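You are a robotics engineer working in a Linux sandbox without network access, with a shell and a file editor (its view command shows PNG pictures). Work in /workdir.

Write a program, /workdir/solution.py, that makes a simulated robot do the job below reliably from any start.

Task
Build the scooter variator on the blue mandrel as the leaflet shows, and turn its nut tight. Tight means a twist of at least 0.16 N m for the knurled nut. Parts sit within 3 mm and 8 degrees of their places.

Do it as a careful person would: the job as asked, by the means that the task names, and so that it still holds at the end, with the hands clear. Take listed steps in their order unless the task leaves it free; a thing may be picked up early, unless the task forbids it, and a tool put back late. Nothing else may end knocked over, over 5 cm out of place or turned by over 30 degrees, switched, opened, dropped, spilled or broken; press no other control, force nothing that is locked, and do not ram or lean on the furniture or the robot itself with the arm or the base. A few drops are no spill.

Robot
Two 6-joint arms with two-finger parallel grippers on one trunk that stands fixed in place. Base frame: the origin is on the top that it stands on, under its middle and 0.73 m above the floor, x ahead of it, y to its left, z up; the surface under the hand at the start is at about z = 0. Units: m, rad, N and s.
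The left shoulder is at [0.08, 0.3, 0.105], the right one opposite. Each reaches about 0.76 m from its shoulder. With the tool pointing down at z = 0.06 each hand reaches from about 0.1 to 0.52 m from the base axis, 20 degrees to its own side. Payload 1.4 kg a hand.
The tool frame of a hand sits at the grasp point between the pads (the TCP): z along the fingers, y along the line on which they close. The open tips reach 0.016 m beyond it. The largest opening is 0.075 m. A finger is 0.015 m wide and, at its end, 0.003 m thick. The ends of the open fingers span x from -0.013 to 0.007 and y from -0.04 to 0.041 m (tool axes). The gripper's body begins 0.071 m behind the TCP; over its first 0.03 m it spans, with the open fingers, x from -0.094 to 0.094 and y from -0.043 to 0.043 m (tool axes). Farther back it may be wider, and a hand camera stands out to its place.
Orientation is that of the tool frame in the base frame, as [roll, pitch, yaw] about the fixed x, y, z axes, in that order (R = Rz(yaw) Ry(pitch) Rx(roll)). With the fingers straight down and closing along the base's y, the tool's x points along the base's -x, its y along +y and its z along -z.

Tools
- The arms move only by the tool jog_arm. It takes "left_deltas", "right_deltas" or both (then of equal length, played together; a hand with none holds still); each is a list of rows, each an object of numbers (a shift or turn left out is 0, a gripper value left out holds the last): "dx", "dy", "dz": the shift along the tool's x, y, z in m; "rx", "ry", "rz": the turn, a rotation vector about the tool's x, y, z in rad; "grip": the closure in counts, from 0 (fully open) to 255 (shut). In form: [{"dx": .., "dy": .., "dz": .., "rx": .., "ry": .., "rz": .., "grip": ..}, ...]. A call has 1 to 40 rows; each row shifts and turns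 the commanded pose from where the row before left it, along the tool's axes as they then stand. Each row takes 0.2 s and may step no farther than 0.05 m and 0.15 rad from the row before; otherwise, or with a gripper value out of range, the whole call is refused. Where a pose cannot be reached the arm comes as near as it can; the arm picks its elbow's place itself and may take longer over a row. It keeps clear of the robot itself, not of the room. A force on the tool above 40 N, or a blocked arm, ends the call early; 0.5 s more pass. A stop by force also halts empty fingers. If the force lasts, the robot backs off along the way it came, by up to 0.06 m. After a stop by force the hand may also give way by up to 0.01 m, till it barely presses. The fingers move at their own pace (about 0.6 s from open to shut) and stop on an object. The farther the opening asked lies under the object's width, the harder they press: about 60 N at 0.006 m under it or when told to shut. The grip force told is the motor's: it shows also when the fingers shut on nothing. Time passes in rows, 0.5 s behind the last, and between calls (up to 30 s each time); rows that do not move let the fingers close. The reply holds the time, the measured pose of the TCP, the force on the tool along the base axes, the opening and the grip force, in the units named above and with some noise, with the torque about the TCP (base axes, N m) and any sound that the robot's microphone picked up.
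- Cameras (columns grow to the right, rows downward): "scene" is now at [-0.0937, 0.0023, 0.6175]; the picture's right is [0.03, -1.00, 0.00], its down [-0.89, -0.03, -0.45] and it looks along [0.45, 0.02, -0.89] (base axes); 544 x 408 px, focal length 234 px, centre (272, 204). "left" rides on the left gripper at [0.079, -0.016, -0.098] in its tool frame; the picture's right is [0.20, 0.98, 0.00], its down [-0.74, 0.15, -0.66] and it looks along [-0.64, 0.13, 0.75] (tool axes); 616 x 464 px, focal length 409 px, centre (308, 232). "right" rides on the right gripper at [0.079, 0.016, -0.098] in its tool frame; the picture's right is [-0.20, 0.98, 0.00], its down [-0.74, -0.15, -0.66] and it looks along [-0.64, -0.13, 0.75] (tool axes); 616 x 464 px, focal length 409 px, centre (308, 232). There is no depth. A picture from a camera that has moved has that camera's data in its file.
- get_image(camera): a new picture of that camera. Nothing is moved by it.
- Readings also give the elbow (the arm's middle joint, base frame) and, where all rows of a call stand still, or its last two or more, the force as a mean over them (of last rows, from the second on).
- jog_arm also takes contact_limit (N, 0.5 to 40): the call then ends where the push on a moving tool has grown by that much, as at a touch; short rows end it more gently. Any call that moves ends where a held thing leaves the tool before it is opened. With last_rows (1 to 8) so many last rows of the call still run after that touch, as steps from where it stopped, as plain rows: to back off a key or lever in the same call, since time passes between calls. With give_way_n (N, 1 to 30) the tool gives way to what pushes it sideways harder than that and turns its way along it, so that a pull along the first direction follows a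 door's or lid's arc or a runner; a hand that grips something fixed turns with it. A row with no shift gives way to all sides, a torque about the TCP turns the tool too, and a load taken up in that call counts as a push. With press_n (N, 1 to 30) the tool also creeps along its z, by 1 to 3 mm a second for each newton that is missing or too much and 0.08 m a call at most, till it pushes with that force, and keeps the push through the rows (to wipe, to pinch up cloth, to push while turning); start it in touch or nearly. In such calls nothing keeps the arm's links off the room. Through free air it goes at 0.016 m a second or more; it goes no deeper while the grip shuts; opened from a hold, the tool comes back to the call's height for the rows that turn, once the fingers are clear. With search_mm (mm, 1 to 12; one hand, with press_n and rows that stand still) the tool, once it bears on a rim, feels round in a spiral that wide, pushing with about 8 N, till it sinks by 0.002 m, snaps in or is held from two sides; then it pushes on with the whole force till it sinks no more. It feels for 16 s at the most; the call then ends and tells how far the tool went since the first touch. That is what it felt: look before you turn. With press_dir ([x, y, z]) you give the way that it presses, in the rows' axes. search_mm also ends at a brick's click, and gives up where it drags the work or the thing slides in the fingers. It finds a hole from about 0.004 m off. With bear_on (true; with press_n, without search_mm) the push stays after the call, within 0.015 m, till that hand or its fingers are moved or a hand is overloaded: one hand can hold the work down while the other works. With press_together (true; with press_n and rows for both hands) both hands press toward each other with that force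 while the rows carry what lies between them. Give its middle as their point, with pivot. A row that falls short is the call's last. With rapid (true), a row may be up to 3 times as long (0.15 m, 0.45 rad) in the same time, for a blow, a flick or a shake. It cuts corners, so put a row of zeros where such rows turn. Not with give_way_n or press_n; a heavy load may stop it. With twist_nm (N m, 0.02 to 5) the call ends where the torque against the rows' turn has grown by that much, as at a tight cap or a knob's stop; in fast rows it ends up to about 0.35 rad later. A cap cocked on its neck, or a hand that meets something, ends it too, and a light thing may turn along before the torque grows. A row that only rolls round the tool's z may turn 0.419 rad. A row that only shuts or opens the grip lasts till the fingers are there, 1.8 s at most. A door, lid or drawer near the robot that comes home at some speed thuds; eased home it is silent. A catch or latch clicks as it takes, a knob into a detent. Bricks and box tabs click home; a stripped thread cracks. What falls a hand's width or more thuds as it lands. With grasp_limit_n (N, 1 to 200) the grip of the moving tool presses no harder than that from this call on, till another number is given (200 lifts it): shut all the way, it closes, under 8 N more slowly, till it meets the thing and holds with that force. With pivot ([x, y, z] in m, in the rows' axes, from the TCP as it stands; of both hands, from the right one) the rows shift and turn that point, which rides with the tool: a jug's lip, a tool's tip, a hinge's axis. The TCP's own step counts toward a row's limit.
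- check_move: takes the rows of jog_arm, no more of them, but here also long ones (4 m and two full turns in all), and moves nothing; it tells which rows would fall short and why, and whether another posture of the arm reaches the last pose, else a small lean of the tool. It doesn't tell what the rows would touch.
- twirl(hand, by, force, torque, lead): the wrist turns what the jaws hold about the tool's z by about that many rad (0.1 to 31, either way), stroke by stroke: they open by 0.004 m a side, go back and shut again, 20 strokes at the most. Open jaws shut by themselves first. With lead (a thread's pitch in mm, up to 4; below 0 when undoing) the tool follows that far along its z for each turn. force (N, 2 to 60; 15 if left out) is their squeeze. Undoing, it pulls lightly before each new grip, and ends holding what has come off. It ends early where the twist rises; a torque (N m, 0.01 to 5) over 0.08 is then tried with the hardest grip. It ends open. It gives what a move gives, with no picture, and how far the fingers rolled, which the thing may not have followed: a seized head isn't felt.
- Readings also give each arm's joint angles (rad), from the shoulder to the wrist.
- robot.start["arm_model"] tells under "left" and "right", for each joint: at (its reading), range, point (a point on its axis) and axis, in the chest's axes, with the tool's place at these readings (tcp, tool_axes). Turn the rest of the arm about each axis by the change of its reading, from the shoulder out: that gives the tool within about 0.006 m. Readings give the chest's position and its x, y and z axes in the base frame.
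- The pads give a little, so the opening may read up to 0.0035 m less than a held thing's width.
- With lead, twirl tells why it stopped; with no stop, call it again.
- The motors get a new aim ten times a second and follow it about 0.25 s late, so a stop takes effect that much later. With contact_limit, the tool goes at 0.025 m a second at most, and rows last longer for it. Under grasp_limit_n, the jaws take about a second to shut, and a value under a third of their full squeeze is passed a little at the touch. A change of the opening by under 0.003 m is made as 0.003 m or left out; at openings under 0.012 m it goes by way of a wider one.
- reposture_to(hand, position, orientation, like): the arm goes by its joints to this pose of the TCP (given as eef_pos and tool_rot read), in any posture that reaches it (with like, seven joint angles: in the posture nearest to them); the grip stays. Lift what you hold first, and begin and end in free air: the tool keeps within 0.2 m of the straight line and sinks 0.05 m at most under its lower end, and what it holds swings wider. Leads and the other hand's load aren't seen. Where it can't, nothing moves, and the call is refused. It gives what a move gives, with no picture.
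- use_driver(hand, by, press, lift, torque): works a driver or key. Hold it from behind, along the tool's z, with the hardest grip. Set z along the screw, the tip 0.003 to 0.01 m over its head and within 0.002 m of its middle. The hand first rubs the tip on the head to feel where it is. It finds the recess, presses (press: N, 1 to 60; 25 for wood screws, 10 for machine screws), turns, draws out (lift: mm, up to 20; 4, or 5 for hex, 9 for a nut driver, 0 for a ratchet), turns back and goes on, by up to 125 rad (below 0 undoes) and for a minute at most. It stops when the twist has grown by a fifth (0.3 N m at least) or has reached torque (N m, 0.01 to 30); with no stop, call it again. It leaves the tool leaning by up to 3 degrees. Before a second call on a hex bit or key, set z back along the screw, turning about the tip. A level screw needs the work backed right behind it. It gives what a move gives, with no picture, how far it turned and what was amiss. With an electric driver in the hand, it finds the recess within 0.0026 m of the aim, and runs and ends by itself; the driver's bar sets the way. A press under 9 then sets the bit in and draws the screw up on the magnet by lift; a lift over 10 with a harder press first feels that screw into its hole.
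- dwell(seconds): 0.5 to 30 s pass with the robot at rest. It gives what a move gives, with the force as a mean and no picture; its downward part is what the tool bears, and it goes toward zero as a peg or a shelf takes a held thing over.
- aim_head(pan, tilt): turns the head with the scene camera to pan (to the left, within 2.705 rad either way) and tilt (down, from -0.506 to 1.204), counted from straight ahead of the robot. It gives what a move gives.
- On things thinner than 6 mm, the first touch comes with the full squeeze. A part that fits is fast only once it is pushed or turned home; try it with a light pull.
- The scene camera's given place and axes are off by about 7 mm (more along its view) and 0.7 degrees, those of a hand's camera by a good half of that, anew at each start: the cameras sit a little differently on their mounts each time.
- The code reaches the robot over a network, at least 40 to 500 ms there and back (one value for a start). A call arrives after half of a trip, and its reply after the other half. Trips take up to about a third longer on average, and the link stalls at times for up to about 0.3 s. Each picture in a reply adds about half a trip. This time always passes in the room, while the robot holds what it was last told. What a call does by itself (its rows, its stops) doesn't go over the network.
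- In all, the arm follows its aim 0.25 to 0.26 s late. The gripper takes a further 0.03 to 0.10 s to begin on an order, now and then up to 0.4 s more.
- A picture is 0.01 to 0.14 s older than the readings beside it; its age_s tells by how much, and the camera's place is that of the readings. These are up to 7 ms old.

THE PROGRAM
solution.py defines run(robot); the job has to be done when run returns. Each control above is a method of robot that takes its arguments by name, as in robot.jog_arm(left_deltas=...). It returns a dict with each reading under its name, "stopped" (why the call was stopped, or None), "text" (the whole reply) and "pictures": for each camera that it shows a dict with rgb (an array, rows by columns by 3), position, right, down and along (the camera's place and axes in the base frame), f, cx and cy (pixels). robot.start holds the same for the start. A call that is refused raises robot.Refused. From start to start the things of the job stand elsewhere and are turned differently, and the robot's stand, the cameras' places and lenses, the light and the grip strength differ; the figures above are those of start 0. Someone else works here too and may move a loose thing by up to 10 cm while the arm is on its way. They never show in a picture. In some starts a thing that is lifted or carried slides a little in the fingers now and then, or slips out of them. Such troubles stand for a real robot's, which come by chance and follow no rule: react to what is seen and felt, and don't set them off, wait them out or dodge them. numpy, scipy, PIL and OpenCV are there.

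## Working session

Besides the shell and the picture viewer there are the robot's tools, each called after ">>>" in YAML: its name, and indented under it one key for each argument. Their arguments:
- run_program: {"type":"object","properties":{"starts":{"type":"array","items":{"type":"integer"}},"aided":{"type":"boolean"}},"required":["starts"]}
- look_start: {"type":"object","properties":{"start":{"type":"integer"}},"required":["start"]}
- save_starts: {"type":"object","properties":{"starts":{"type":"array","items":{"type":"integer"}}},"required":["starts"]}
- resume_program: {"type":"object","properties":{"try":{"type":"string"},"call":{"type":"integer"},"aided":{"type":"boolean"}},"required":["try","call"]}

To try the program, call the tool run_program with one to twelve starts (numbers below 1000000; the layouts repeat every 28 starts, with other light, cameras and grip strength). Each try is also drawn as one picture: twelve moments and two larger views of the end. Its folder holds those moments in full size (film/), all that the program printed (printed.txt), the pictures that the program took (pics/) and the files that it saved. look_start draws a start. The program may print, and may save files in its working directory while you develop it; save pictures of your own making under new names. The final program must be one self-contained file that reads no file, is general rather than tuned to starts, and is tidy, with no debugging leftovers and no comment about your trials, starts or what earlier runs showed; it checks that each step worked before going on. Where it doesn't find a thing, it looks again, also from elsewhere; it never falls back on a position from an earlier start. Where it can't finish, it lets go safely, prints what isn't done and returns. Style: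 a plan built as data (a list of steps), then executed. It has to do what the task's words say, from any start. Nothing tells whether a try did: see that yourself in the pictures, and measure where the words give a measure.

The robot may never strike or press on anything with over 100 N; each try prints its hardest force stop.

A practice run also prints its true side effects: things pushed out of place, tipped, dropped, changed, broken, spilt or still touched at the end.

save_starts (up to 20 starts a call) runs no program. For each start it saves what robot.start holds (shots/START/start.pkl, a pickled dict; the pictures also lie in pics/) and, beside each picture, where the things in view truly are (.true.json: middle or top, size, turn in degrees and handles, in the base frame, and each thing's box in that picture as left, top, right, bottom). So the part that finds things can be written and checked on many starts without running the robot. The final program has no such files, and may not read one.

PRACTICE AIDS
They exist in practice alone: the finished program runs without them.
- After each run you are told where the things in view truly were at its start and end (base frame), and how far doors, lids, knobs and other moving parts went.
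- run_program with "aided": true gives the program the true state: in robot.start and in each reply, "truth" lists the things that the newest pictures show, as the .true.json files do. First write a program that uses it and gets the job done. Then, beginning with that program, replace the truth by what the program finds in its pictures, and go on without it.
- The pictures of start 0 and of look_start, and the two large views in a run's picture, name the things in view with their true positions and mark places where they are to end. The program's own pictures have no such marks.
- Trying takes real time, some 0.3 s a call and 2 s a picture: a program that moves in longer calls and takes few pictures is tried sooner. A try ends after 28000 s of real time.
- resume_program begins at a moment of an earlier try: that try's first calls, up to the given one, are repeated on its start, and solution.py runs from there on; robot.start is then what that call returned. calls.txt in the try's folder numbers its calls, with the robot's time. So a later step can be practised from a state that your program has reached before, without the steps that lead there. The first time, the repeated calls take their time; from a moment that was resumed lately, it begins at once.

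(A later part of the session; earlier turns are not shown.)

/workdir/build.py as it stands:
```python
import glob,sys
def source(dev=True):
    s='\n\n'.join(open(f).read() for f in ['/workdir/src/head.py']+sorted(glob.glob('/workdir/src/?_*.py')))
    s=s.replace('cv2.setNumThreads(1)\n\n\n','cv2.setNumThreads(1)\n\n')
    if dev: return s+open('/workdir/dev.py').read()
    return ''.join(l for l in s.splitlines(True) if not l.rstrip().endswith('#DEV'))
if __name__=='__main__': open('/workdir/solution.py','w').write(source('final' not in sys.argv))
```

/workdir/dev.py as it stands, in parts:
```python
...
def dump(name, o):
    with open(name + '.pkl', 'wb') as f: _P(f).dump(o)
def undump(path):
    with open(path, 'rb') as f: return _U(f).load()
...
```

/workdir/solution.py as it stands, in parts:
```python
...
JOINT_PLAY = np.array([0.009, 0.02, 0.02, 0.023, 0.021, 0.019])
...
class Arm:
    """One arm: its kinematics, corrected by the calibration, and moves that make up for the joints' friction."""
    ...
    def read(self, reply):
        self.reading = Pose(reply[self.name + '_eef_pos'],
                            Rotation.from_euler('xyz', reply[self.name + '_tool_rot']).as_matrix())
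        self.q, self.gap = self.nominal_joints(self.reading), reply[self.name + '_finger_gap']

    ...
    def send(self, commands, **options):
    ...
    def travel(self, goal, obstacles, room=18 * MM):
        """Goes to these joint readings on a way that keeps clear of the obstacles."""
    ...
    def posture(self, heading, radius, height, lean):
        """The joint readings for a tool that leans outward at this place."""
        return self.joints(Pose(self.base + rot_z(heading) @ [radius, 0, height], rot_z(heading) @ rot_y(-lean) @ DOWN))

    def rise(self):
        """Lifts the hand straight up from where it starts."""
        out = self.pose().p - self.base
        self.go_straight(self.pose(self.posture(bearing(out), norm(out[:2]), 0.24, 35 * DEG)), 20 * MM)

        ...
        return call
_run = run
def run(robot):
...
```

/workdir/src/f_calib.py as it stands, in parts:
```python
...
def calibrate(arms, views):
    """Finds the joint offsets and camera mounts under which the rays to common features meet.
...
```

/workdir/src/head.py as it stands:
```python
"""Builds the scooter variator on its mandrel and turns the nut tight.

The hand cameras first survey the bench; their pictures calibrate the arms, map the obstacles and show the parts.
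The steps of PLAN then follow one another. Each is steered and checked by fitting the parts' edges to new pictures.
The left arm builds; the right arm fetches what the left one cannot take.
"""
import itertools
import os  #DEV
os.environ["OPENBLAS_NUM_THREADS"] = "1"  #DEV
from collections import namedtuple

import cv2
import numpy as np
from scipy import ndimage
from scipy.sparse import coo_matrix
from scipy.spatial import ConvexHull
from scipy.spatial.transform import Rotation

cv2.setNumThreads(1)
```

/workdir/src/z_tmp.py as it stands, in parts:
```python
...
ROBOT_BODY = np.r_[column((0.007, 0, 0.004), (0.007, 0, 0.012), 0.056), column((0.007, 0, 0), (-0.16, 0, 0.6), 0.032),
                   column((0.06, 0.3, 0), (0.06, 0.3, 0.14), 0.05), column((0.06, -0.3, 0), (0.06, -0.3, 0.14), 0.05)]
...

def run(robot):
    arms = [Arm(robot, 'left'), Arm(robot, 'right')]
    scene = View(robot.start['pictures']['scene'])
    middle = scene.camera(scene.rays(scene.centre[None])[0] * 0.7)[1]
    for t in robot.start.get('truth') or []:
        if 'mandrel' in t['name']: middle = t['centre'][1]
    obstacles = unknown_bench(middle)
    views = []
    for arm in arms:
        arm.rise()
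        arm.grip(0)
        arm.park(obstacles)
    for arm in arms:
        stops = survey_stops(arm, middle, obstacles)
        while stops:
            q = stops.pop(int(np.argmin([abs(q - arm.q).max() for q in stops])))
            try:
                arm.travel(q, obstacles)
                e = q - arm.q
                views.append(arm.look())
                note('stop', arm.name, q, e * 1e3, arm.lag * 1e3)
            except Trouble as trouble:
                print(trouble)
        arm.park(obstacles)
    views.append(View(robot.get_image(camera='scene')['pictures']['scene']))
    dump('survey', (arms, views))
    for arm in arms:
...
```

>>> run_program:
  starts: [0,2,5,8,9,11,13,15,17,22,23,27]
  aided: true

```text
start 0: the program ran to its end; ended at 332 s after 263 calls; force stops 0; side effects: none; picture: runs/008_start0/film.png
truly, at the start (base frame, m): blue mandrel middle [0.275, 0.045, 0.065], turned -90.0 degrees; finned fixed pulley middle [0.402, 0.12, 0.036], turned -93.0 degrees; brass shim middle [0.25, 0.141, 0.017], turned -88.0 degrees; steel boss middle [0.347, 0.294, 0.017], turned -45.0 degrees; sliding pulley middle [0.237, 0.26, 0.024], turned -3.0 degrees; orange roller middle [0.42, -0.02, 0.01], turned 79.0 degrees; orange roller middle [0.016, -0.137, 0.01], turned 27.0 degrees; orange roller middle [0.27, -0.094, 0.01], turned 146.0 degrees; orange roller middle [0.076, -0.026, 0.01], turned 45.0 degrees; orange roller middle [0.117, -0.163, 0.01], turned 153.0 degrees; orange roller middle [0.281, -0.038, 0.01], turned 26.0 degrees; gold ramp plate middle [0.359, -0.176, 0.009], turned 114.0 degrees; white slide middle [0.361, 0.0, 0.009], turned 108.0 degrees; white slide middle [0.116, -0.116, 0.009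], turned -112.0 degrees; white slide middle [0.448, 0.03, 0.009], turned -6.0 degrees; dark spacer middle [0.153, -0.017, 0.005], turned 89.0 degrees
truly, at the end (base frame, m): blue mandrel middle [0.275, 0.045, 0.065], turned -90.0 degrees; finned fixed pulley middle [0.402, 0.12, 0.036], turned -93.0 degrees; brass shim middle [0.25, 0.141, 0.017], turned -88.0 degrees; steel boss middle [0.347, 0.294, 0.017], turned -45.0 degrees; sliding pulley middle [0.237, 0.26, 0.024], turned -3.0 degrees; orange roller middle [0.42, -0.02, 0.01], turned 79.0 degrees; orange roller middle [0.016, -0.137, 0.01], turned 27.0 degrees; orange roller middle [0.27, -0.094, 0.01], turned 146.0 degrees; orange roller middle [0.076, -0.026, 0.01], turned 45.0 degrees; orange roller middle [0.117, -0.163, 0.01], turned 153.0 degrees; orange roller middle [0.281, -0.038, 0.01], turned 26.0 degrees; gold ramp plate middle [0.359, -0.176, 0.009], turned 114.0 degrees; white slide middle [0.361, 0.0, 0.009], turned 108.0 degrees; white slide middle [0.116, -0.116, 0.009], turned -112.0 degrees; white slide middle [0.448, 0.03, 0.009], turned -6.0 degrees; dark spacer middle [0.153, -0.017, 0.005], turned 89.0 degrees

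start 2: the program ran to its end; ended at 256 s after 248 calls; force stops 0; side effects: none; picture: runs/008_start2/film.png
truly, at the start (base frame, m): blue mandrel middle [0.325, 0.345, 0.065], turned -90.0 degrees; finned fixed pulley middle [0.422, 0.502, 0.036], turned -90.0 degrees; sliding pulley middle [0.129, 0.553, 0.024], turned 116.0 degrees; orange roller middle [0.315, 0.246, 0.01], turned 178.0 degrees; orange roller middle [0.176, 0.202, 0.01], turned 170.0 degrees; orange roller middle [0.41, 0.407, 0.01], turned 93.0 degrees; orange roller middle [0.149, 0.246, 0.01], turned 169.0 degrees; orange roller middle [0.444, 0.339, 0.01], turned 51.0 degrees; orange roller middle [0.532, 0.04, 0.01], turned -15.0 degrees; gold ramp plate middle [0.456, 0.237, 0.009], turned 82.0 degrees; white slide middle [0.172, 0.168, 0.009], turned -68.0 degrees; white slide middle [0.378, 0.143, 0.009], turned -144.0 degrees; dark spacer middle [0.351, 0.206, 0.005], turned -153.0 degrees; knurled nut middle [0.369, 0.076, 0.007], turned 66.0 degrees; silver cylinder head middle [0.425, -0.465, 0.017], turned -90.0 degrees; dome nut middle [0.225, -0.262, 0.013], turned -90.0 degrees
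truly, at the end (base frame, m): blue mandrel middle [0.325, 0.345, 0.065], turned -90.0 degrees; finned fixed pulley middle [0.422, 0.502, 0.036], turned -90.0 degrees; brass shim middle [0.219, 0.41, 0.017], turned -84.0 degrees; steel boss middle [0.305, 0.5, 0.017], turned 82.0 degrees; sliding pulley middle [0.129, 0.553, 0.024], turned 116.0 degrees; orange roller middle [0.315, 0.246, 0.01], turned 178.0 degrees; orange roller middle [0.176, 0.202, 0.01], turned 170.0 degrees; orange roller middle [0.149, 0.246, 0.01], turned 169.0 degrees; orange roller middle [0.532, 0.04, 0.01], turned -15.0 degrees; gold ramp plate middle [0.456, 0.237, 0.009], turned 82.0 degrees; white slide middle [0.172, 0.168, 0.009], turned -68.0 degrees; white slide middle [0.378, 0.143, 0.009], turned -144.0 degrees; dark spacer middle [0.351, 0.206, 0.005], turned -153.0 degrees; knurled nut middle [0.369, 0.076, 0.007], turned 66.0 degrees; dome nut middle [0.225, -0.262, 0.013], turned -90.0 degrees; silver cylinder head middle [0.425, -0.465, 0.017], turned -90.0 degrees
truly, parts that move: door lever turns from 0 (shut) to 40 (open) degrees: -0 at the start, -0 to -0 on the way, -0 at the end

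start 5: the program ran to its end; ended at 278 s after 268 calls; force stops 0; side effects: none; picture: runs/008_start5/film.png
truly, at the start (base frame, m): blue mandrel middle [0.325, 0.095, 0.065], turned -90.0 degrees; finned fixed pulley middle [0.454, 0.262, 0.036], turned -96.0 degrees; brass shim middle [0.207, 0.127, 0.017], turned -102.0 degrees; steel boss middle [0.216, 0.036, 0.017], turned -10.0 degrees; sliding pulley middle [0.204, 0.329, 0.024], turned 19.0 degrees; orange roller middle [0.256, 0.232, 0.01], turned -88.0 degrees; orange roller middle [0.13, -0.096, 0.01], turned -128.0 degrees; orange roller middle [0.149, 0.2, 0.01], turned 17.0 degrees; orange roller middle [0.48, 0.057, 0.01], turned 50.0 degrees; orange roller middle [0.31, -0.155, 0.01], turned 105.0 degrees; orange roller middle [0.475, -0.107, 0.01], turned -61.0 degrees; gold ramp plate middle [0.344, -0.053, 0.009], turned -178.0 degrees; white slide middle [0.085, -0.057, 0.009], turned -148.0 degrees; white slide middle [0.49, -0.171, 0.009], turned -131.0 degrees; white slide middle [0.518, -0.24, 0.009], turned -30.0 degrees; dark spacer middle [0.479, 0.158, 0.005], turned -122.0 degrees
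truly, at the end (base frame, m): blue mandrel middle [0.325, 0.095, 0.065], turned -90.0 degrees; finned fixed pulley middle [0.454, 0.262, 0.036], turned -96.0 degrees; brass shim middle [0.207, 0.127, 0.017], turned -102.0 degrees; steel boss middle [0.216, 0.036, 0.017], turned -10.0 degrees; sliding pulley middle [0.204, 0.329, 0.024], turned 19.0 degrees; orange roller middle [0.256, 0.232, 0.01], turned -88.0 degrees; orange roller middle [0.13, -0.096, 0.01], turned -128.0 degrees; orange roller middle [0.149, 0.2, 0.01], turned 17.0 degrees; orange roller middle [0.48, 0.057, 0.01], turned 50.0 degrees; orange roller middle [0.31, -0.155, 0.01], turned 105.0 degrees; orange roller middle [0.475, -0.107, 0.01], turned -61.0 degrees; gold ramp plate middle [0.344, -0.053, 0.009], turned -178.0 degrees; white slide middle [0.085, -0.057, 0.009], turned -148.0 degrees; white slide middle [0.49, -0.171, 0.009], turned -131.0 degrees; white slide middle [0.518, -0.24, 0.009], turned -30.0 degrees; dark spacer middle [0.479, 0.158, 0.005], turned -122.0 degrees

start 8: the program ran to its end; ended at 276 s after 265 calls; force stops 0; side effects: none; picture: runs/008_start8/film.png
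truly, at the start (base frame, m): blue mandrel middle [0.277, 0.092, 0.065], turned -91.0 degrees; finned fixed pulley middle [0.382, 0.243, 0.036], turned -81.0 degrees; brass shim middle [0.1, 0.088, 0.017], turned -113.0 degrees; steel boss middle [0.165, 0.114, 0.017], turned 17.0 degrees; sliding pulley middle [0.223, 0.313, 0.024], turned -45.0 degrees; orange roller middle [0.375, -0.154, 0.01], turned 45.0 degrees; orange roller middle [0.365, -0.05, 0.01], turned 155.0 degrees; orange roller middle [0.412, -0.065, 0.01], turned -53.0 degrees; orange roller middle [0.377, 0.062, 0.01], turned 89.0 degrees; orange roller middle [0.26, -0.074, 0.01], turned 30.0 degrees; orange roller middle [0.18, -0.156, 0.018], turned -37.0 degrees; gold ramp plate middle [0.099, -0.132, 0.009], turned -99.0 degrees; white slide middle [0.122, 0.012, 0.009], turned 50.0 degrees; white slide middle [0.419, 0.051, 0.009], turned 72.0 degrees; white slide middle [0.38, 0.102, 0.009], turned -140.0 degrees; dark spacer middle [0.112, 0.154, 0.005], turned 56.0 degrees
truly, at the end (base frame, m): blue mandrel middle [0.277, 0.092, 0.065], turned -91.0 degrees; finned fixed pulley middle [0.382, 0.243, 0.036], turned -81.0 degrees; brass shim middle [0.1, 0.088, 0.017], turned -113.0 degrees; steel boss middle [0.165, 0.114, 0.017], turned 17.0 degrees; sliding pulley middle [0.223, 0.313, 0.024], turned -45.0 degrees; orange roller middle [0.375, -0.154, 0.01], turned 45.0 degrees; orange roller middle [0.365, -0.05, 0.01], turned 155.0 degrees; orange roller middle [0.412, -0.065, 0.01], turned -53.0 degrees; orange roller middle [0.377, 0.062, 0.01], turned 89.0 degrees; orange roller middle [0.26, -0.074, 0.01], turned 30.0 degrees; orange roller middle [0.18, -0.156, 0.018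], turned -37.0 degrees; gold ramp plate middle [0.099, -0.132, 0.009], turned -99.0 degrees; white slide middle [0.122, 0.012, 0.009], turned 50.0 degrees; white slide middle [0.419, 0.051, 0.009], turned 72.0 degrees; white slide middle [0.38, 0.102, 0.009], turned -140.0 degrees; dark spacer middle [0.112, 0.154, 0.005], turned 56.0 degrees

start 9: the program ran to its end; ended at 329 s after 267 calls; force stops 0; side effects: none; picture: runs/008_start9/film.png
truly, at the start (base frame, m): blue mandrel middle [0.348, 0.136, 0.065], turned -117.0 degrees; finned fixed pulley middle [0.371, 0.317, 0.036], turned -77.0 degrees; steel boss middle [0.395, -0.021, 0.017], turned -108.0 degrees; sliding pulley middle [0.208, 0.426, 0.024], turned -1.0 degrees; orange roller middle [0.145, 0.302, 0.01], turned 126.0 degrees; orange roller middle [0.297, 0.01, 0.008], turned 39.0 degrees; orange roller middle [0.241, 0.15, 0.01], turned -24.0 degrees; orange roller middle [0.2, 0.118, 0.01], turned 158.0 degrees; orange roller middle [0.172, -0.035, 0.01], turned -92.0 degrees; orange roller middle [0.17, 0.199, 0.01], turned 116.0 degrees; gold ramp plate middle [0.429, -0.119, 0.009], turned 107.0 degrees; white slide middle [0.157, 0.06, 0.009], turned 84.0 degrees; white slide middle [0.115, -0.047, 0.009], turned 135.0 degrees; dark spacer middle [0.115, 0.147, 0.005], turned 71.0 degrees; knurled nut middle [0.481, 0.14, 0.007], turned 62.0 degrees; black finned cylinder middle [0.4, -0.251, 0.034], turned -90.0 degrees
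truly, at the end (base frame, m): blue mandrel middle [0.348, 0.136, 0.065], turned -117.0 degrees; finned fixed pulley middle [0.371, 0.317, 0.036], turned -77.0 degrees; brass shim middle [0.241, 0.243, 0.017], turned -91.0 degrees; steel boss middle [0.395, -0.021, 0.017], turned -108.0 degrees; sliding pulley middle [0.208, 0.426, 0.024], turned -1.0 degrees; orange roller middle [0.145, 0.302, 0.01], turned 126.0 degrees; orange roller middle [0.297, 0.01, 0.008], turned 39.0 degrees; orange roller middle [0.241, 0.15, 0.01], turned -24.0 degrees; orange roller middle [0.2, 0.118, 0.01], turned 158.0 degrees; orange roller middle [0.172, -0.035, 0.01], turned -92.0 degrees; orange roller middle [0.17, 0.199, 0.01], turned 116.0 degrees; gold ramp plate middle [0.429, -0.119, 0.009], turned 107.0 degrees; white slide middle [0.157, 0.06, 0.009], turned 84.0 degrees; white slide middle [0.115, -0.047, 0.009], turned 135.0 degrees; dark spacer middle [0.115, 0.147, 0.005], turned 71.0 degrees; knurled nut middle [0.481, 0.14, 0.007], turned 62.0 degrees

start 11: the program ran to its end; ended at 258 s after 239 calls; force stops 0; side effects: none; picture: runs/008_start11/film.png
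truly, at the start (base frame, m): blue mandrel middle [0.325, 0.447, 0.065], turned -88.0 degrees; finned fixed pulley middle [0.407, 0.653, 0.036], turned -61.0 degrees; brass shim middle [0.196, 0.428, 0.017], turned -81.0 degrees; steel boss middle [0.142, 0.529, 0.017], turned 84.0 degrees; sliding pulley middle [0.164, 0.659, 0.024], turned -54.0 degrees; orange roller middle [0.312, 0.159, 0.008], turned 75.0 degrees; orange roller middle [0.428, 0.212, 0.01], turned 166.0 degrees; orange roller middle [0.24, 0.336, 0.01], turned 58.0 degrees; orange roller middle [0.463, 0.271, 0.01], turned 63.0 degrees; gold ramp plate middle [0.357, 0.297, 0.009], turned -107.0 degrees; white slide middle [0.397, 0.152, 0.009], turned -12.0 degrees; dark spacer middle [0.148, 0.196, 0.005], turned -167.0 degrees; knurled nut middle [0.441, 0.545, 0.007], turned 96.0 degrees; silver cylinder head middle [0.425, -0.365, 0.017], turned -90.0 degrees; black reed valve middle [0.315, -0.39, 0.028], turned -90.0 degrees; reed valve rest middle [0.315, -0.39, 0.015], turned -90.0 degrees
truly, at the end (base frame, m): blue mandrel middle [0.325, 0.447, 0.065], turned -88.0 degrees; finned fixed pulley middle [0.407, 0.653, 0.036], turned -61.0 degrees; brass shim middle [0.196, 0.428, 0.017], turned -81.0 degrees; steel boss middle [0.142, 0.529, 0.017], turned 84.0 degrees; sliding pulley middle [0.164, 0.659, 0.024], turned -54.0 degrees; orange roller middle [0.132, 0.459, 0.01], turned 40.0 degrees; orange roller middle [0.312, 0.159, 0.008], turned 75.0 degrees; orange roller middle [0.428, 0.212, 0.01], turned 166.0 degrees; orange roller middle [0.24, 0.336, 0.01], turned 58.0 degrees; orange roller middle [0.463, 0.271, 0.01], turned 63.0 degrees; gold ramp plate middle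 [0.357, 0.297, 0.009], turned -107.0 degrees; white slide middle [0.397, 0.152, 0.009], turned -12.0 degrees; dark spacer middle [0.148, 0.196, 0.005], turned -167.0 degrees; knurled nut middle [0.441, 0.545, 0.007], turned 96.0 degrees; black reed valve middle [0.315, -0.39, 0.028], turned -90.0 degrees; reed valve rest middle [0.315, -0.39, 0.015], turned -90.0 degrees

start 13: the program ran to its end; ended at 274 s after 266 calls; force stops 0; side effects: none; picture: runs/008_start13/film.png
truly, at the start (base frame, m): blue mandrel middle [0.339, 0.133, 0.065], turned -86.0 degrees; finned fixed pulley middle [0.364, 0.316, 0.036], turned -81.0 degrees; brass shim middle [0.186, 0.183, 0.017], turned -115.0 degrees; steel boss middle [0.102, 0.129, 0.017], turned 68.0 degrees; sliding pulley middle [0.198, 0.375, 0.024], turned -35.0 degrees; orange roller middle [0.371, -0.009, 0.01], turned 70.0 degrees; orange roller middle [0.316, -0.098, 0.01], turned -140.0 degrees; orange roller middle [0.155, 0.012, 0.01], turned -145.0 degrees; orange roller middle [0.497, -0.102, 0.01], turned 25.0 degrees; orange roller middle [0.19, 0.127, 0.01], turned -104.0 degrees; orange roller middle [0.21, 0.079, 0.01], turned -51.0 degrees; gold ramp plate middle [0.463, 0.113, 0.009], turned 176.0 degrees; white slide middle [0.127, -0.092, 0.009], turned -1.0 degrees; white slide middle [0.362, -0.058, 0.009], turned 180.0 degrees; white slide middle [0.405, -0.084, 0.009], turned -56.0 degrees; dark spacer middle [0.416, -0.039, 0.005], turned -54.0 degrees
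truly, at the end (base frame, m): blue mandrel middle [0.339, 0.133, 0.065], turned -86.0 degrees; finned fixed pulley middle [0.364, 0.316, 0.036], turned -81.0 degrees; brass shim middle [0.186, 0.183, 0.017], turned -115.0 degrees; steel boss middle [0.102, 0.129, 0.017], turned 68.0 degrees; sliding pulley middle [0.198, 0.375, 0.024], turned -35.0 degrees; orange roller middle [0.371, -0.009, 0.01], turned 70.0 degrees; orange roller middle [0.316, -0.098, 0.01], turned -140.0 degrees; orange roller middle [0.155, 0.012, 0.01], turned -145.0 degrees; orange roller middle [0.497, -0.102, 0.01], turned 25.0 degrees; orange roller middle [0.19, 0.127, 0.01], turned -104.0 degrees; orange roller middle [0.21, 0.079, 0.01], turned -51.0 degrees; gold ramp plate middle [0.463, 0.113, 0.009], turned 176.0 degrees; white slide middle [0.127, -0.092, 0.009], turned -1.0 degrees; white slide middle [0.362, -0.058, 0.009], turned 180.0 degrees; white slide middle [0.405, -0.084, 0.009], turned -56.0 degrees; dark spacer middle [0.416, -0.039, 0.005], turned -54.0 degrees

start 15: the program ran to its end; ended at 363 s after 263 calls; force stops 0; side effects: none; picture: runs/008_start15/film.png
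truly, at the start (base frame, m): blue mandrel middle [0.373, 0.138, 0.065], turned -106.0 degrees; finned fixed pulley middle [0.417, 0.289, 0.036], turned -92.0 degrees; brass shim middle [0.229, 0.246, 0.017], turned -62.0 degrees; steel boss middle [0.257, 0.126, 0.017], turned 53.0 degrees; sliding pulley middle [0.37, 0.424, 0.024], turned -180.0 degrees; orange roller middle [0.259, 0.192, 0.01], turned -166.0 degrees; orange roller middle [0.202, 0.191, 0.01], turned -91.0 degrees; orange roller middle [0.492, -0.064, 0.01], turned 3.0 degrees; orange roller middle [0.104, 0.166, 0.01], turned -15.0 degrees; orange roller middle [0.341, -0.148, 0.01], turned 41.0 degrees; orange roller middle [0.264, 0.085, 0.01], turned -10.0 degrees; gold ramp plate middle [0.405, -0.02, 0.009], turned -88.0 degrees; white slide middle [0.415, -0.122, 0.009], turned -176.0 degrees; white slide middle [0.489, -0.208, 0.009], turned -34.0 degrees; white slide middle [0.596, -0.117, 0.009], turned -15.0 degrees; dark spacer middle [0.495, 0.026, 0.005], turned 136.0 degrees
truly, at the end (base frame, m): blue mandrel middle [0.373, 0.138, 0.065], turned -106.0 degrees; finned fixed pulley middle [0.417, 0.289, 0.036], turned -92.0 degrees; brass shim middle [0.229, 0.246, 0.017], turned -62.0 degrees; steel boss middle [0.257, 0.126, 0.017], turned 53.0 degrees; sliding pulley middle [0.37, 0.424, 0.024], turned -180.0 degrees; orange roller middle [0.259, 0.192, 0.01], turned -166.0 degrees; orange roller middle [0.202, 0.191, 0.01], turned -91.0 degrees; orange roller middle [0.492, -0.064, 0.01], turned 3.0 degrees; orange roller middle [0.104, 0.166, 0.01], turned -15.0 degrees; orange roller middle [0.341, -0.148, 0.01], turned 41.0 degrees; orange roller middle [0.264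, 0.085, 0.01], turned -10.0 degrees; gold ramp plate middle [0.405, -0.02, 0.009], turned -88.0 degrees; white slide middle [0.415, -0.122, 0.009], turned -176.0 degrees; white slide middle [0.489, -0.208, 0.009], turned -34.0 degrees; dark spacer middle [0.495, 0.026, 0.005], turned 136.0 degrees; knurled nut middle [0.487, 0.096, 0.007], turned 90.0 degrees

start 17: the program ran to its end; ended at 325 s after 265 calls; force stops 0; side effects: none; picture: runs/008_start17/film.png
truly, at the start (base frame, m): blue mandrel middle [0.352, 0.129, 0.065], turned -101.0 degrees; finned fixed pulley middle [0.43, 0.287, 0.036], turned -101.0 degrees; brass shim middle [0.24, 0.216, 0.017], turned -99.0 degrees; steel boss middle [0.447, 0.073, 0.017], turned 157.0 degrees; sliding pulley middle [0.166, 0.389, 0.024], turned 91.0 degrees; orange roller middle [0.213, 0.087, 0.01], turned 112.0 degrees; orange roller middle [0.421, -0.12, 0.01], turned 83.0 degrees; orange roller middle [0.511, -0.16, 0.01], turned -101.0 degrees; orange roller middle [0.311, -0.008, 0.01], turned 99.0 degrees; orange roller middle [0.325, 0.322, 0.01], turned -107.0 degrees; orange roller middle [0.38, -0.142, 0.01], turned 20.0 degrees; gold ramp plate middle [0.404, -0.015, 0.009], turned -85.0 degrees; white slide middle [0.302, -0.21, 0.009], turned 7.0 degrees; white slide middle [0.49, 0.134, 0.009], turned -130.0 degrees; white slide middle [0.443, 0.128, 0.009], turned -51.0 degrees; dark spacer middle [0.165, 0.205, 0.005], turned 89.0 degrees
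truly, at the end (base frame, m): blue mandrel middle [0.352, 0.129, 0.065], turned -101.0 degrees; finned fixed pulley middle [0.43, 0.287, 0.036], turned -101.0 degrees; brass shim middle [0.24, 0.216, 0.017], turned -99.0 degrees; steel boss middle [0.447, 0.073, 0.017], turned 157.0 degrees; sliding pulley middle [0.166, 0.389, 0.024], turned 91.0 degrees; orange roller middle [0.213, 0.087, 0.01], turned 112.0 degrees; orange roller middle [0.421, -0.12, 0.01], turned 83.0 degrees; orange roller middle [0.511, -0.16, 0.01], turned -101.0 degrees; orange roller middle [0.311, -0.008, 0.01], turned 99.0 degrees; orange roller middle [0.325, 0.322, 0.01], turned -107.0 degrees; orange roller middle [0.38, -0.142, 0.01], turned 20.0 degrees; gold ramp plate middle [0.404, -0.015, 0.009], turned -85.0 degrees; white slide middle [0.302, -0.21, 0.009], turned 7.0 degrees; white slide middle [0.49, 0.134, 0.009], turned -130.0 degrees; white slide middle [0.443, 0.128, 0.009], turned -51.0 degrees; dark spacer middle [0.165, 0.205, 0.005], turned 89.0 degrees
truly, parts that move: door lever turns from 0 (shut) to 40 (open) degrees: -0 at the start, -0 to -0 on the way, -0 at the end

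start 22: the program ran to its end; ended at 274 s after 263 calls; force stops 0; side effects: none; picture: runs/008_start22/film.png
truly, at the start (base frame, m): blue mandrel middle [0.348, 0.022, 0.065], turned -91.0 degrees; finned fixed pulley middle [0.442, 0.202, 0.036], turned -87.0 degrees; brass shim middle [0.191, 0.105, 0.017], turned -97.0 degrees; steel boss middle [0.391, 0.316, 0.017], turned 109.0 degrees; sliding pulley middle [0.191, 0.243, 0.024], turned -156.0 degrees; orange roller middle [0.134, 0.016, 0.01], turned 24.0 degrees; orange roller middle [0.245, 0.0, 0.01], turned 70.0 degrees; orange roller middle [0.114, -0.163, 0.01], turned 66.0 degrees; orange roller middle [0.182, -0.214, 0.01], turned -111.0 degrees; orange roller middle [0.555, -0.287, 0.01], turned 120.0 degrees; orange roller middle [0.283, 0.142, 0.01], turned 84.0 degrees; gold ramp plate middle [0.42, -0.104, 0.009], turned -110.0 degrees; white slide middle [0.398, -0.186, 0.009], turned 130.0 degrees; white slide middle [0.459, -0.198, 0.009], turned -124.0 degrees; white slide middle [0.167, -0.165, 0.009], turned 152.0 degrees; dark spacer middle [0.513, -0.17, 0.005], turned 162.0 degrees
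truly, at the end (base frame, m): blue mandrel middle [0.348, 0.022, 0.065], turned -91.0 degrees; finned fixed pulley middle [0.442, 0.202, 0.036], turned -87.0 degrees; brass shim middle [0.191, 0.105, 0.017], turned -97.0 degrees; steel boss middle [0.391, 0.316, 0.017], turned 109.0 degrees; sliding pulley middle [0.191, 0.243, 0.024], turned -156.0 degrees; orange roller middle [0.134, 0.016, 0.01], turned 24.0 degrees; orange roller middle [0.245, 0.0, 0.01], turned 70.0 degrees; orange roller middle [0.114, -0.163, 0.01], turned 66.0 degrees; orange roller middle [0.182, -0.214, 0.01], turned -111.0 degrees; orange roller middle [0.555, -0.287, 0.01], turned 120.0 degrees; orange roller middle [0.283, 0.142, 0.01], turned 84.0 degrees; gold ramp plate middle [0.42, -0.104, 0.009], turned -110.0 degrees; white slide middle [0.398, -0.186, 0.009], turned 130.0 degrees; white slide middle [0.459, -0.198, 0.009], turned -124.0 degrees; white slide middle [0.167, -0.165, 0.009], turned 152.0 degrees; dark spacer middle [0.513, -0.17, 0.005], turned 162.0 degrees

start 23: the program ran to its end; ended at 274 s after 263 calls; force stops 0; side effects: none; picture: runs/008_start23/film.png
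truly, at the start (base frame, m): blue mandrel middle [0.331, 0.041, 0.065], turned -101.0 degrees; finned fixed pulley middle [0.425, 0.196, 0.036], turned -91.0 degrees; steel boss middle [0.452, 0.311, 0.017], turned 161.0 degrees; sliding pulley middle [0.214, 0.242, 0.024], turned -32.0 degrees; orange roller middle [0.305, -0.311, 0.01], turned 176.0 degrees; orange roller middle [0.228, -0.014, 0.01], turned 91.0 degrees; orange roller middle [0.11, 0.104, 0.01], turned -83.0 degrees; orange roller middle [0.177, -0.07, 0.01], turned -73.0 degrees; gold ramp plate middle [0.362, -0.109, 0.009], turned 39.0 degrees; white slide middle [0.163, -0.21, 0.009], turned 167.0 degrees; white slide middle [0.183, -0.112, 0.009], turned -23.0 degrees; white slide middle [0.455, -0.145, 0.009], turned -168.0 degrees; dark spacer middle [0.466, 0.082, 0.005], turned 156.0 degrees; knurled nut middle [0.335, 0.151, 0.007], turned -105.0 degrees; black finned cylinder middle [0.4, -0.351, 0.034], turned -90.0 degrees; pulley rest middle [0.425, 0.196, 0.022], turned -91.0 degrees
truly, at the end (base frame, m): blue mandrel middle [0.331, 0.041, 0.065], turned -101.0 degrees; finned fixed pulley middle [0.425, 0.196, 0.036], turned -91.0 degrees; brass shim middle [0.229, 0.073, 0.017], turned -98.0 degrees; steel boss middle [0.452, 0.311, 0.017], turned 161.0 degrees; sliding pulley middle [0.214, 0.242, 0.024], turned -32.0 degrees; orange roller middle [0.305, -0.311, 0.01], turned 176.0 degrees; orange roller middle [0.56, -0.179, 0.01], turned 18.0 degrees; orange roller middle [0.228, -0.014, 0.01], turned 91.0 degrees; orange roller middle [0.11, 0.104, 0.01], turned -83.0 degrees; orange roller middle [0.177, -0.07, 0.01], turned -73.0 degrees; gold ramp plate middle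 [0.362, -0.109, 0.009], turned 39.0 degrees; white slide middle [0.163, -0.21, 0.009], turned 167.0 degrees; white slide middle [0.183, -0.112, 0.009], turned -23.0 degrees; dark spacer middle [0.466, 0.082, 0.005], turned 156.0 degrees; knurled nut middle [0.335, 0.151, 0.007], turned -105.0 degrees; black finned cylinder middle [0.4, -0.351, 0.034], turned -90.0 degrees
truly, parts that move: door lever turns from 0 (shut) to 40 (open) degrees: -0 at the start, -0 to -0 on the way, -0 at the end

start 27: the program ran to its end; ended at 278 s after 262 calls; force stops 0; side effects: none; picture: runs/008_start27/film.png
truly, at the start (base frame, m): blue mandrel middle [0.379, -0.003, 0.065], turned 113.0 degrees; finned fixed pulley middle [0.418, 0.226, 0.036], turned -103.0 degrees; brass shim middle [0.171, 0.117, 0.017], turned -81.0 degrees; steel boss middle [0.129, 0.019, 0.017], turned 150.0 degrees; sliding pulley middle [0.26, 0.259, 0.024], turned -6.0 degrees; orange roller middle [0.223, -0.113, 0.018], turned -23.0 degrees; orange roller middle [0.166, -0.092, 0.01], turned -82.0 degrees; orange roller middle [0.33, -0.313, 0.01], turned -101.0 degrees; orange roller middle [0.129, -0.249, 0.01], turned 65.0 degrees; gold ramp plate middle [0.395, -0.18, 0.009], turned -88.0 degrees; white slide middle [0.181, -0.014, 0.009], turned -56.0 degrees; white slide middle [0.061, -0.135, 0.009], turned 107.0 degrees; white slide middle [0.474, -0.13, 0.009], turned -112.0 degrees; dark spacer middle [0.262, 0.005, 0.005], turned -98.0 degrees; knurled nut middle [0.306, -0.253, 0.007], turned 74.0 degrees; black finned cylinder middle [0.4, -0.351, 0.034], turned -90.0 degrees
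truly, at the end (base frame, m): blue mandrel middle [0.379, -0.003, 0.065], turned 113.0 degrees; finned fixed pulley middle [0.418, 0.226, 0.036], turned -103.0 degrees; brass shim middle [0.171, 0.117, 0.017], turned -81.0 degrees; steel boss middle [0.129, 0.019, 0.017], turned 150.0 degrees; sliding pulley middle [0.26, 0.259, 0.024], turned -6.0 degrees; orange roller middle [0.223, -0.113, 0.018], turned -23.0 degrees; orange roller middle [0.166, -0.092, 0.01], turned -82.0 degrees; orange roller middle [0.33, -0.313, 0.01], turned -101.0 degrees; orange roller middle [0.129, -0.249, 0.01], turned 65.0 degrees; orange roller middle [0.478, -0.043, 0.01], turned -117.0 degrees; orange roller middle [0.389, -0.111, 0.01], turned -24.0 degrees; gold ramp plate middle [0.395, -0.18, 0.009], turned -88.0 degrees; white slide middle [0.181, -0.014, 0.009], turned -56.0 degrees; white slide middle [0.061, -0.135, 0.009], turned 107.0 degrees; dark spacer middle [0.262, 0.005, 0.005], turned -98.0 degrees; knurled nut middle [0.306, -0.253, 0.007], turned 74.0 degrees
```

```bash
cd /workdir; tail -qn1 runs/008_*/notes.txt; stat -c '%y' runs/008_*/notes.txt | cut -c12-19 | tr '\n' ' '; echo; grep fine runs/008_start0/notes.txt | head -13; grep fine runs/008_start15/notes.txt | tail -7;  grep stop runs/008_start5/notes.txt | cut -d'[' -f4- | awk 'NR%2' | head -12; grep fine runs/008_*/notes.txt | python -c "
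import sys,re,numpy as np
E=np.array([list(map(float,re.findall(r'\[([^\]]*)\]',l)[1].split())) for l in sys.stdin]).reshape(-1,6,4);print(np.median(E,0).round(1),np.percentile(E,90,0).round(1),E.max(0))"
```

```text
[263 331] cpu 3 real 427 MB 144
[239 257] cpu 3 real 326 MB 130
[266 274] cpu 3 real 362 MB 145
[263 363] cpu 3 real 421 MB 144
[265 325] cpu 3 real 389 MB 145
[248 256] cpu 3 real 353 MB 136
[263 274] cpu 3 real 376 MB 143
[263 274] cpu 3 real 351 MB 144
[262 278] cpu 3 real 368 MB 144
[268 278] cpu 3 real 385 MB 147
[265 276] cpu 3 real 365 MB 145
[267 329] cpu 3 real 394 MB 145
13:22:52 13:22:14 13:22:17 13:23:15 13:23:19 13:21:38 13:21:59 13:22:35 13:22:19 13:22:09 13:22:19 13:23:21 
[113 172] fine left (0, 0, 0) [2.  0.5 2.5 1.5] [-1.3  0.4 -2.3] [ 3.  21.4 13.7 22.4 19.3 14. ]
[117 176] fine left (0, 0, -0.03) [2.2 1.8 2.5 2. ] [ 2.4  6.6 -3.2] [ 4.8 17.1 13.8 24.5 17.8 14. ]
[121 180] fine left (0.002, 0, 0) [3.  3.5 0.7 1.7] [ 5.6  2.5 -0.2] [ 2.8 17.9 18.8 25.8 13.  14.5]
[125 184] fine left (0, -0.002, 0) [2.4 1.5 4.8 1.4] [-0.5  0.1 -1.7] [ 4.  18.3 15.5 27.2 15.7 14.7]
[129 188] fine left (-0.001, 0.001, 0.001) [2.3 1.2 3.2 1.8] [3.  5.3 6.5] [ 5.7 19.3 15.2 27.3 18.2 13.1]
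[133 193] fine left (0, 0, 0.03) [5.4 1.3 1.3 0.3] [1.1 1.8 1.9] [ 2.8 17.8 17.5 24.4 11.4  9.2]
[139 199] fine left (0, 0, 0) [1.  0.7 1.2 0.7] [-0.5 -2.  -2.6] [ 3.2 18.8 19.4 25.8 11.5  8.6]
[143 203] fine left (0, 0, -0.03) [2.  1.3 2.5 1.6] [-0.4 -1.  -2.6] [ 3.1 22.  19.7 25.1  7.8 11.4]
[147 207] fine left (0.002, 0, 0) [2.5 1.1 1.1 1.8] [ 1.  -3.1 -1.5] [ 2.7 18.2 18.5 23.5  7.1 14.6]
[151 211] fine left (0, -0.002, 0) [1.2 0.4 1.2 1.2] [ 1.7  3.9 -1.5] [ 6.2 19.4 21.8 23.6 10.1 16.1]
[155 215] fine left (-0.001, 0.001, 0.001) [1.2 1.6 0.3 1.1] [ 4.6 -0.4 -4.2] [ 3.7 18.6 21.7 23.9  8.5 16.9]
[159 220] fine left (0, 0, 0.03) [1.2 1.7 0.7 1. ] [ 0.1  4.  -4.6] [ 2.7 18.1 20.7 25.5  6.6 15.9]
[165 226] fine left (0, 0, 0) [1.7 0.9 0.8 0.7] [ 1.3  0.1 -3.7] [ 2.7 16.2 20.8 24.1  6.3 15.8]
[237 333] fine right (0, 0, 0.03) [0.8 0.4 0.5 0.4] [ 0.5 -2.   0.6] [ 9.2 15.9 21.3 22.7 11.9 14.4]
[243 340] fine right (0, 0, 0) [2.1 2.5 2.8 4.7] [ -1.7 -11.9  -4.7] [ 8.6 12.6 12.7 18.8 11.5 12.6]
[247 344] fine right (0, 0, -0.03) [4.8 1.9 1.4 1.8] [-1.8 -4.8 -3.3] [ 9.  10.3 22.7 26.9 11.7 14.1]
[251 349] fine right (0.002, 0, 0) [2.9 2.7 2.3 2.1] [-0.4  9.1  1.7] [ 5.3 11.2 22.  25.1 13.1 12.8]
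[255 353] fine right (0, -0.002, 0) [3.1 2.5 1.5 3.6] [-1.6 13.2 -0.5] [ 6.8  9.8 21.6 23.8 15.6 14.2]
[259 358] fine right (-0.001, 0.001, 0.001) [0.5 2.8 2.1 1.8] [ 2.6 -3.3  4.6] [ 6.9  9.2 18.3 21.2 18.1 12.6]
[263 363] fine right (0, 0, 0.03) [3.4 2.  3.2 2.1] [-1.  11.2 -0.9] [ 7.  15.4 18.2 20.6 18.  13.9]
 2.9 -9.1 -3.6  0.8 -0.5 23.5] [[ -7.5 -18.1 -23.6 -22.  -14.3 -13.4]
  1.1 -25.8   0.   -2.6  -0.8   5.7] [[ -8.2 -11.4 -19.7 -24.1 -15.6  -7.5]
 2.  -1.2 -4.2  4.   3.1  3.2] [[ -7.5 -17.9 -21.1 -28.2 -14.6  -9.9]
-2.3  4.6 -5.9  2.3 26.  19.1] [[ -6.8  -8.8 -23.8 -28.5  12.6  11. ]
-1.1 -2.6 10.4 -8.3  4.5  5.6] [[ -7.4  -8.3 -15.4 -26.5 -19.7 -12.5]
  3.5   7.1  -3.1  -8.1   6.6 121.3] [[ -4.5 -23.4 -15.7 -26.2 -14.   39.1]
 -3.    7.1  -2.8   4.6  -2.4 -19.7] [[ -7.8 -15.1  -8.8 -23.5 -21.9  -7. ]
 -2.    3.   -2.9   0.8  -2.7 -73.8] [[ -9.1 -14.8 -20.1 -21.5 -22.1 -40.1]
 1.3  7.3 -2.9  3.3 -0.2 24.5] [[ -6.6  -6.6 -20.4 -17.6 -17.6  14.1]
  2.5   0.8 -11.1   5.5   0.   27.5] [[-12.3 -24.8 -26.4 -24.  -20.2 -17. ]
 5.4 14.5 -2.8  3.9  0.2  7.3] [[ -6.4 -11.5 -19.7 -24.8 -18.6 -12.8]
-4.   2.5  7.9  7.1 -2.4 -3.2] [[-11.6 -11.5  -7.6 -31.2 -19.5 -15.8]
[[1.4 1.2 1.3 1.3]
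 [1.8 1.3 1.  1. ]
 [1.4 1.5 1.3 1.2]
 [1.7 1.3 1.  1.1]
 [1.2 1.3 1.1 1.1]
 [1.8 1.4 1.4 1. ]] [[2.9 2.3 2.8 2.6]
 [3.3 2.7 2.6 2.3]
 [2.7 2.6 2.3 2.5]
 [3.  2.6 2.2 2.5]
 [2.4 2.  2.  2.2]
 [3.4 2.5 2.4 2.2]] [[5.7 3.5 4.6 4.7]
 [5.8 3.7 4.  4.1]
 [5.4 5.2 3.8 5. ]
 [4.  4.9 6.2 4.3]
 [3.7 4.5 4.2 5.9]
 [7.6 4.3 3.7 3.5]]
```

```bash
cd /workdir && cat > t2.py <<'E'
import build;exec(build.source())
import glob
for d in sorted(glob.glob('runs/008_*'))[int(sys.argv[1])::2]:
    arms,views=undump(d+'/survey.pkl');t=time.time();n=calibrate(arms,views[:-1]);dump(d+'/cal',(arms,views))
    print(d[9:],len(views),n,round(time.time()-t),*[(a.offsets*1e3).round() for a in arms],*[((a.mount-a.given_mount)*1e3).round() for a in arms],flush=True)
E
(python t2.py 0 > /tmp/a & python t2.py 1 > /tmp/b; wait); cat /tmp/a /tmp/b
```

```text
start0 32 4875 5 [ -3.   6.  -1.  70. -29.  -9.] [  -1.    9.    0. -100.   -2.  -16.] [-1.  3.  2. -3.  3. -1.] [ 0. -2. -7.  1.  2.  0.]
start13 33 3789 5 [  0.   4.  -1.  20.  14. -14.] [ -0.  10.  -1.  26.   5. -41.] [ 1.  3. -2. -3.  5. -1.] [-8. -0.  4. -2. -1. -2.]
start17 33 4572 4 [ 5.  5. -1. 40. 21. 13.] [  6.  10.  -0. -48.  37.  38.] [-5. -5.  1.  4. -2.  1.] [ 2.  4. -4.  2. -2.  0.]
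start22 32 5158 4 [  1.   3.  -4. -33.   2. -28.] [ 1.  5. -2. 13.  6. -5.] [-1. -2. -2.  5. -7.  1.] [ 4.  2. -8.  1. -6. -0.]
start27 32 5659 4 [  1.   4.  -3. -36.  30. -48.] [ -4.   2.  -2. -23. -24.   8.] [ 5.  2. -0. -1.  5. -0.] [ 3. -2. -3.  1. -2.  2.]
start8 33 3806 4 [ 3.  8. -1. 14.  6. 34.] [  1.   5.  -1.  -0.   9. -15.] [-1.  2.  1. -3. -8. -2.] [-1. -2. -1. -4. -4. -0.]
start11 24 1733 3 [ 4.  5. -1. 61. 48. 51.] [-2.  2.  1. 20. -9.  9.] [ 2. -6. -7.  1.  1. -1.] [ 1.  2.  0. -0. -6.  1.]
start15 32 4614 5 [  4.   1.   1.  22.  59. -26.] [ -2.   6.   0. -78. -35.   4.] [ 1.  0. -2.  2. -8.  1.] [ 4.  3. -3. -3. -3. -1.]
start2 27 2669 3 [  2.   2.  -3. -10.  29.  15.] [  1.   3.   2.  31.  14. -28.] [  2.  -4. -10.   0.  -9.   1.] [-6. -6. -2.  0. -6.  1.]
start23 32 4777 4 [  7.   6.  -3.  39.  47. -31.] [ 4.  2.  4. 97. -9. 44.] [ 3.  1.  3. -1. -7.  0.] [-3.  0.  2. -4. -6.  1.]
start5 34 5430 4 [ -2.   8.  -0. -85.  21. 119.] [ -1.   9.  -2. -57.  -1.   6.] [ 7.  2. -4. -5. -3. -5.] [ 1. -0. -4.  3. -1.  1.]
start9 33 4874 4 [ -1.   7.  -1. -11.  15. -15.] [ -1.   4.  -1.  27. -11. -28.] [-0.  1. -2.  5.  2. -0.] [ 10.  -1. -14.   6.   1.   0.]
```

```bash
cd /workdir && cp src/z_tmp.py z_survey.py && python - <<'E'
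import build
s=build.source().replace("_run = run","""
def run(robot):
    arm=Arm(robot,'left');arm.rise();D=[]
    arm.travel(arm.posture(-.3,.3,.2,.6),ROBOT_BODY)
    def step(du,n=1,still=0,wait=True):
        u=arm.command;arm.send(list(np.linspace(u,u+du,n+1)[1:])+[u+du]*still);q1=arm.q
        o=robot.dwell(seconds=.5);arm.read(o);D.append((n,arm.command,q1,arm.q,o['left_joint angles']))
    one=np.array([1,-1,1,-1,1,1])*1e-3
    for s in (1,-1):
        step(s*one*60,6)
        for d in (0,1,1,2,2,4,4,8,16): step(s*one*d)
    for k in range(13): step(one*4)
    for n in (1,4):
      for s in (-1,1):
        step(s*np.sign(one)*JOINT_PLAY*1.6,n)
        for k in range(4): step(s*one*4)
    for s in (-1,1,-1,1): step(s*one*150,3+3*(s>0),2*(s>0));step(0*one);step(s*one*3)
    dump('D',D)
_run = run""")
open('solution.py','w').write(s)
E
```

```text
(no output)
```

>>> run_program:
  starts: [15]

```text
start 15: the program ran to its end; ended at 172 s after 133 calls; force stops 0; side effects: none; picture: runs/009_start15/film.png
truly, at the start (base frame, m): blue mandrel middle [0.373, 0.138, 0.065], turned -106.0 degrees; finned fixed pulley middle [0.417, 0.289, 0.036], turned -92.0 degrees; brass shim middle [0.229, 0.246, 0.017], turned -62.0 degrees; steel boss middle [0.257, 0.126, 0.017], turned 53.0 degrees; sliding pulley middle [0.37, 0.424, 0.024], turned -180.0 degrees; orange roller middle [0.259, 0.192, 0.01], turned -166.0 degrees; orange roller middle [0.202, 0.191, 0.01], turned -91.0 degrees; orange roller middle [0.492, -0.064, 0.01], turned 3.0 degrees; orange roller middle [0.104, 0.166, 0.01], turned -15.0 degrees; orange roller middle [0.341, -0.148, 0.01], turned 41.0 degrees; orange roller middle [0.264, 0.085, 0.01], turned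 -10.0 degrees; gold ramp plate middle [0.405, -0.02, 0.009], turned -88.0 degrees; white slide middle [0.415, -0.122, 0.009], turned -176.0 degrees; white slide middle [0.489, -0.208, 0.009], turned -34.0 degrees; white slide middle [0.596, -0.117, 0.009], turned -15.0 degrees; dark spacer middle [0.495, 0.026, 0.005], turned 136.0 degrees
truly, at the end (base frame, m): blue mandrel middle [0.373, 0.138, 0.065], turned -106.0 degrees; finned fixed pulley middle [0.417, 0.289, 0.036], turned -92.0 degrees; brass shim middle [0.229, 0.246, 0.017], turned -62.0 degrees; steel boss middle [0.257, 0.126, 0.017], turned 53.0 degrees; sliding pulley middle [0.37, 0.424, 0.024], turned -180.0 degrees; orange roller middle [0.259, 0.192, 0.01], turned -166.0 degrees; orange roller middle [0.202, 0.191, 0.01], turned -91.0 degrees; orange roller middle [0.492, -0.064, 0.01], turned 3.0 degrees; orange roller middle [0.104, 0.166, 0.01], turned -15.0 degrees; orange roller middle [0.341, -0.148, 0.01], turned 41.0 degrees; orange roller middle [0.264, 0.085, 0.01], turned -10.0 degrees; gold ramp plate middle [0.405, -0.02, 0.009], turned -88.0 degrees; white slide middle [0.415, -0.122, 0.009], turned -176.0 degrees; white slide middle [0.489, -0.208, 0.009], turned -34.0 degrees; white slide middle [0.596, -0.117, 0.009], turned -15.0 degrees; dark spacer middle [0.495, 0.026, 0.005], turned 136.0 degrees
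```

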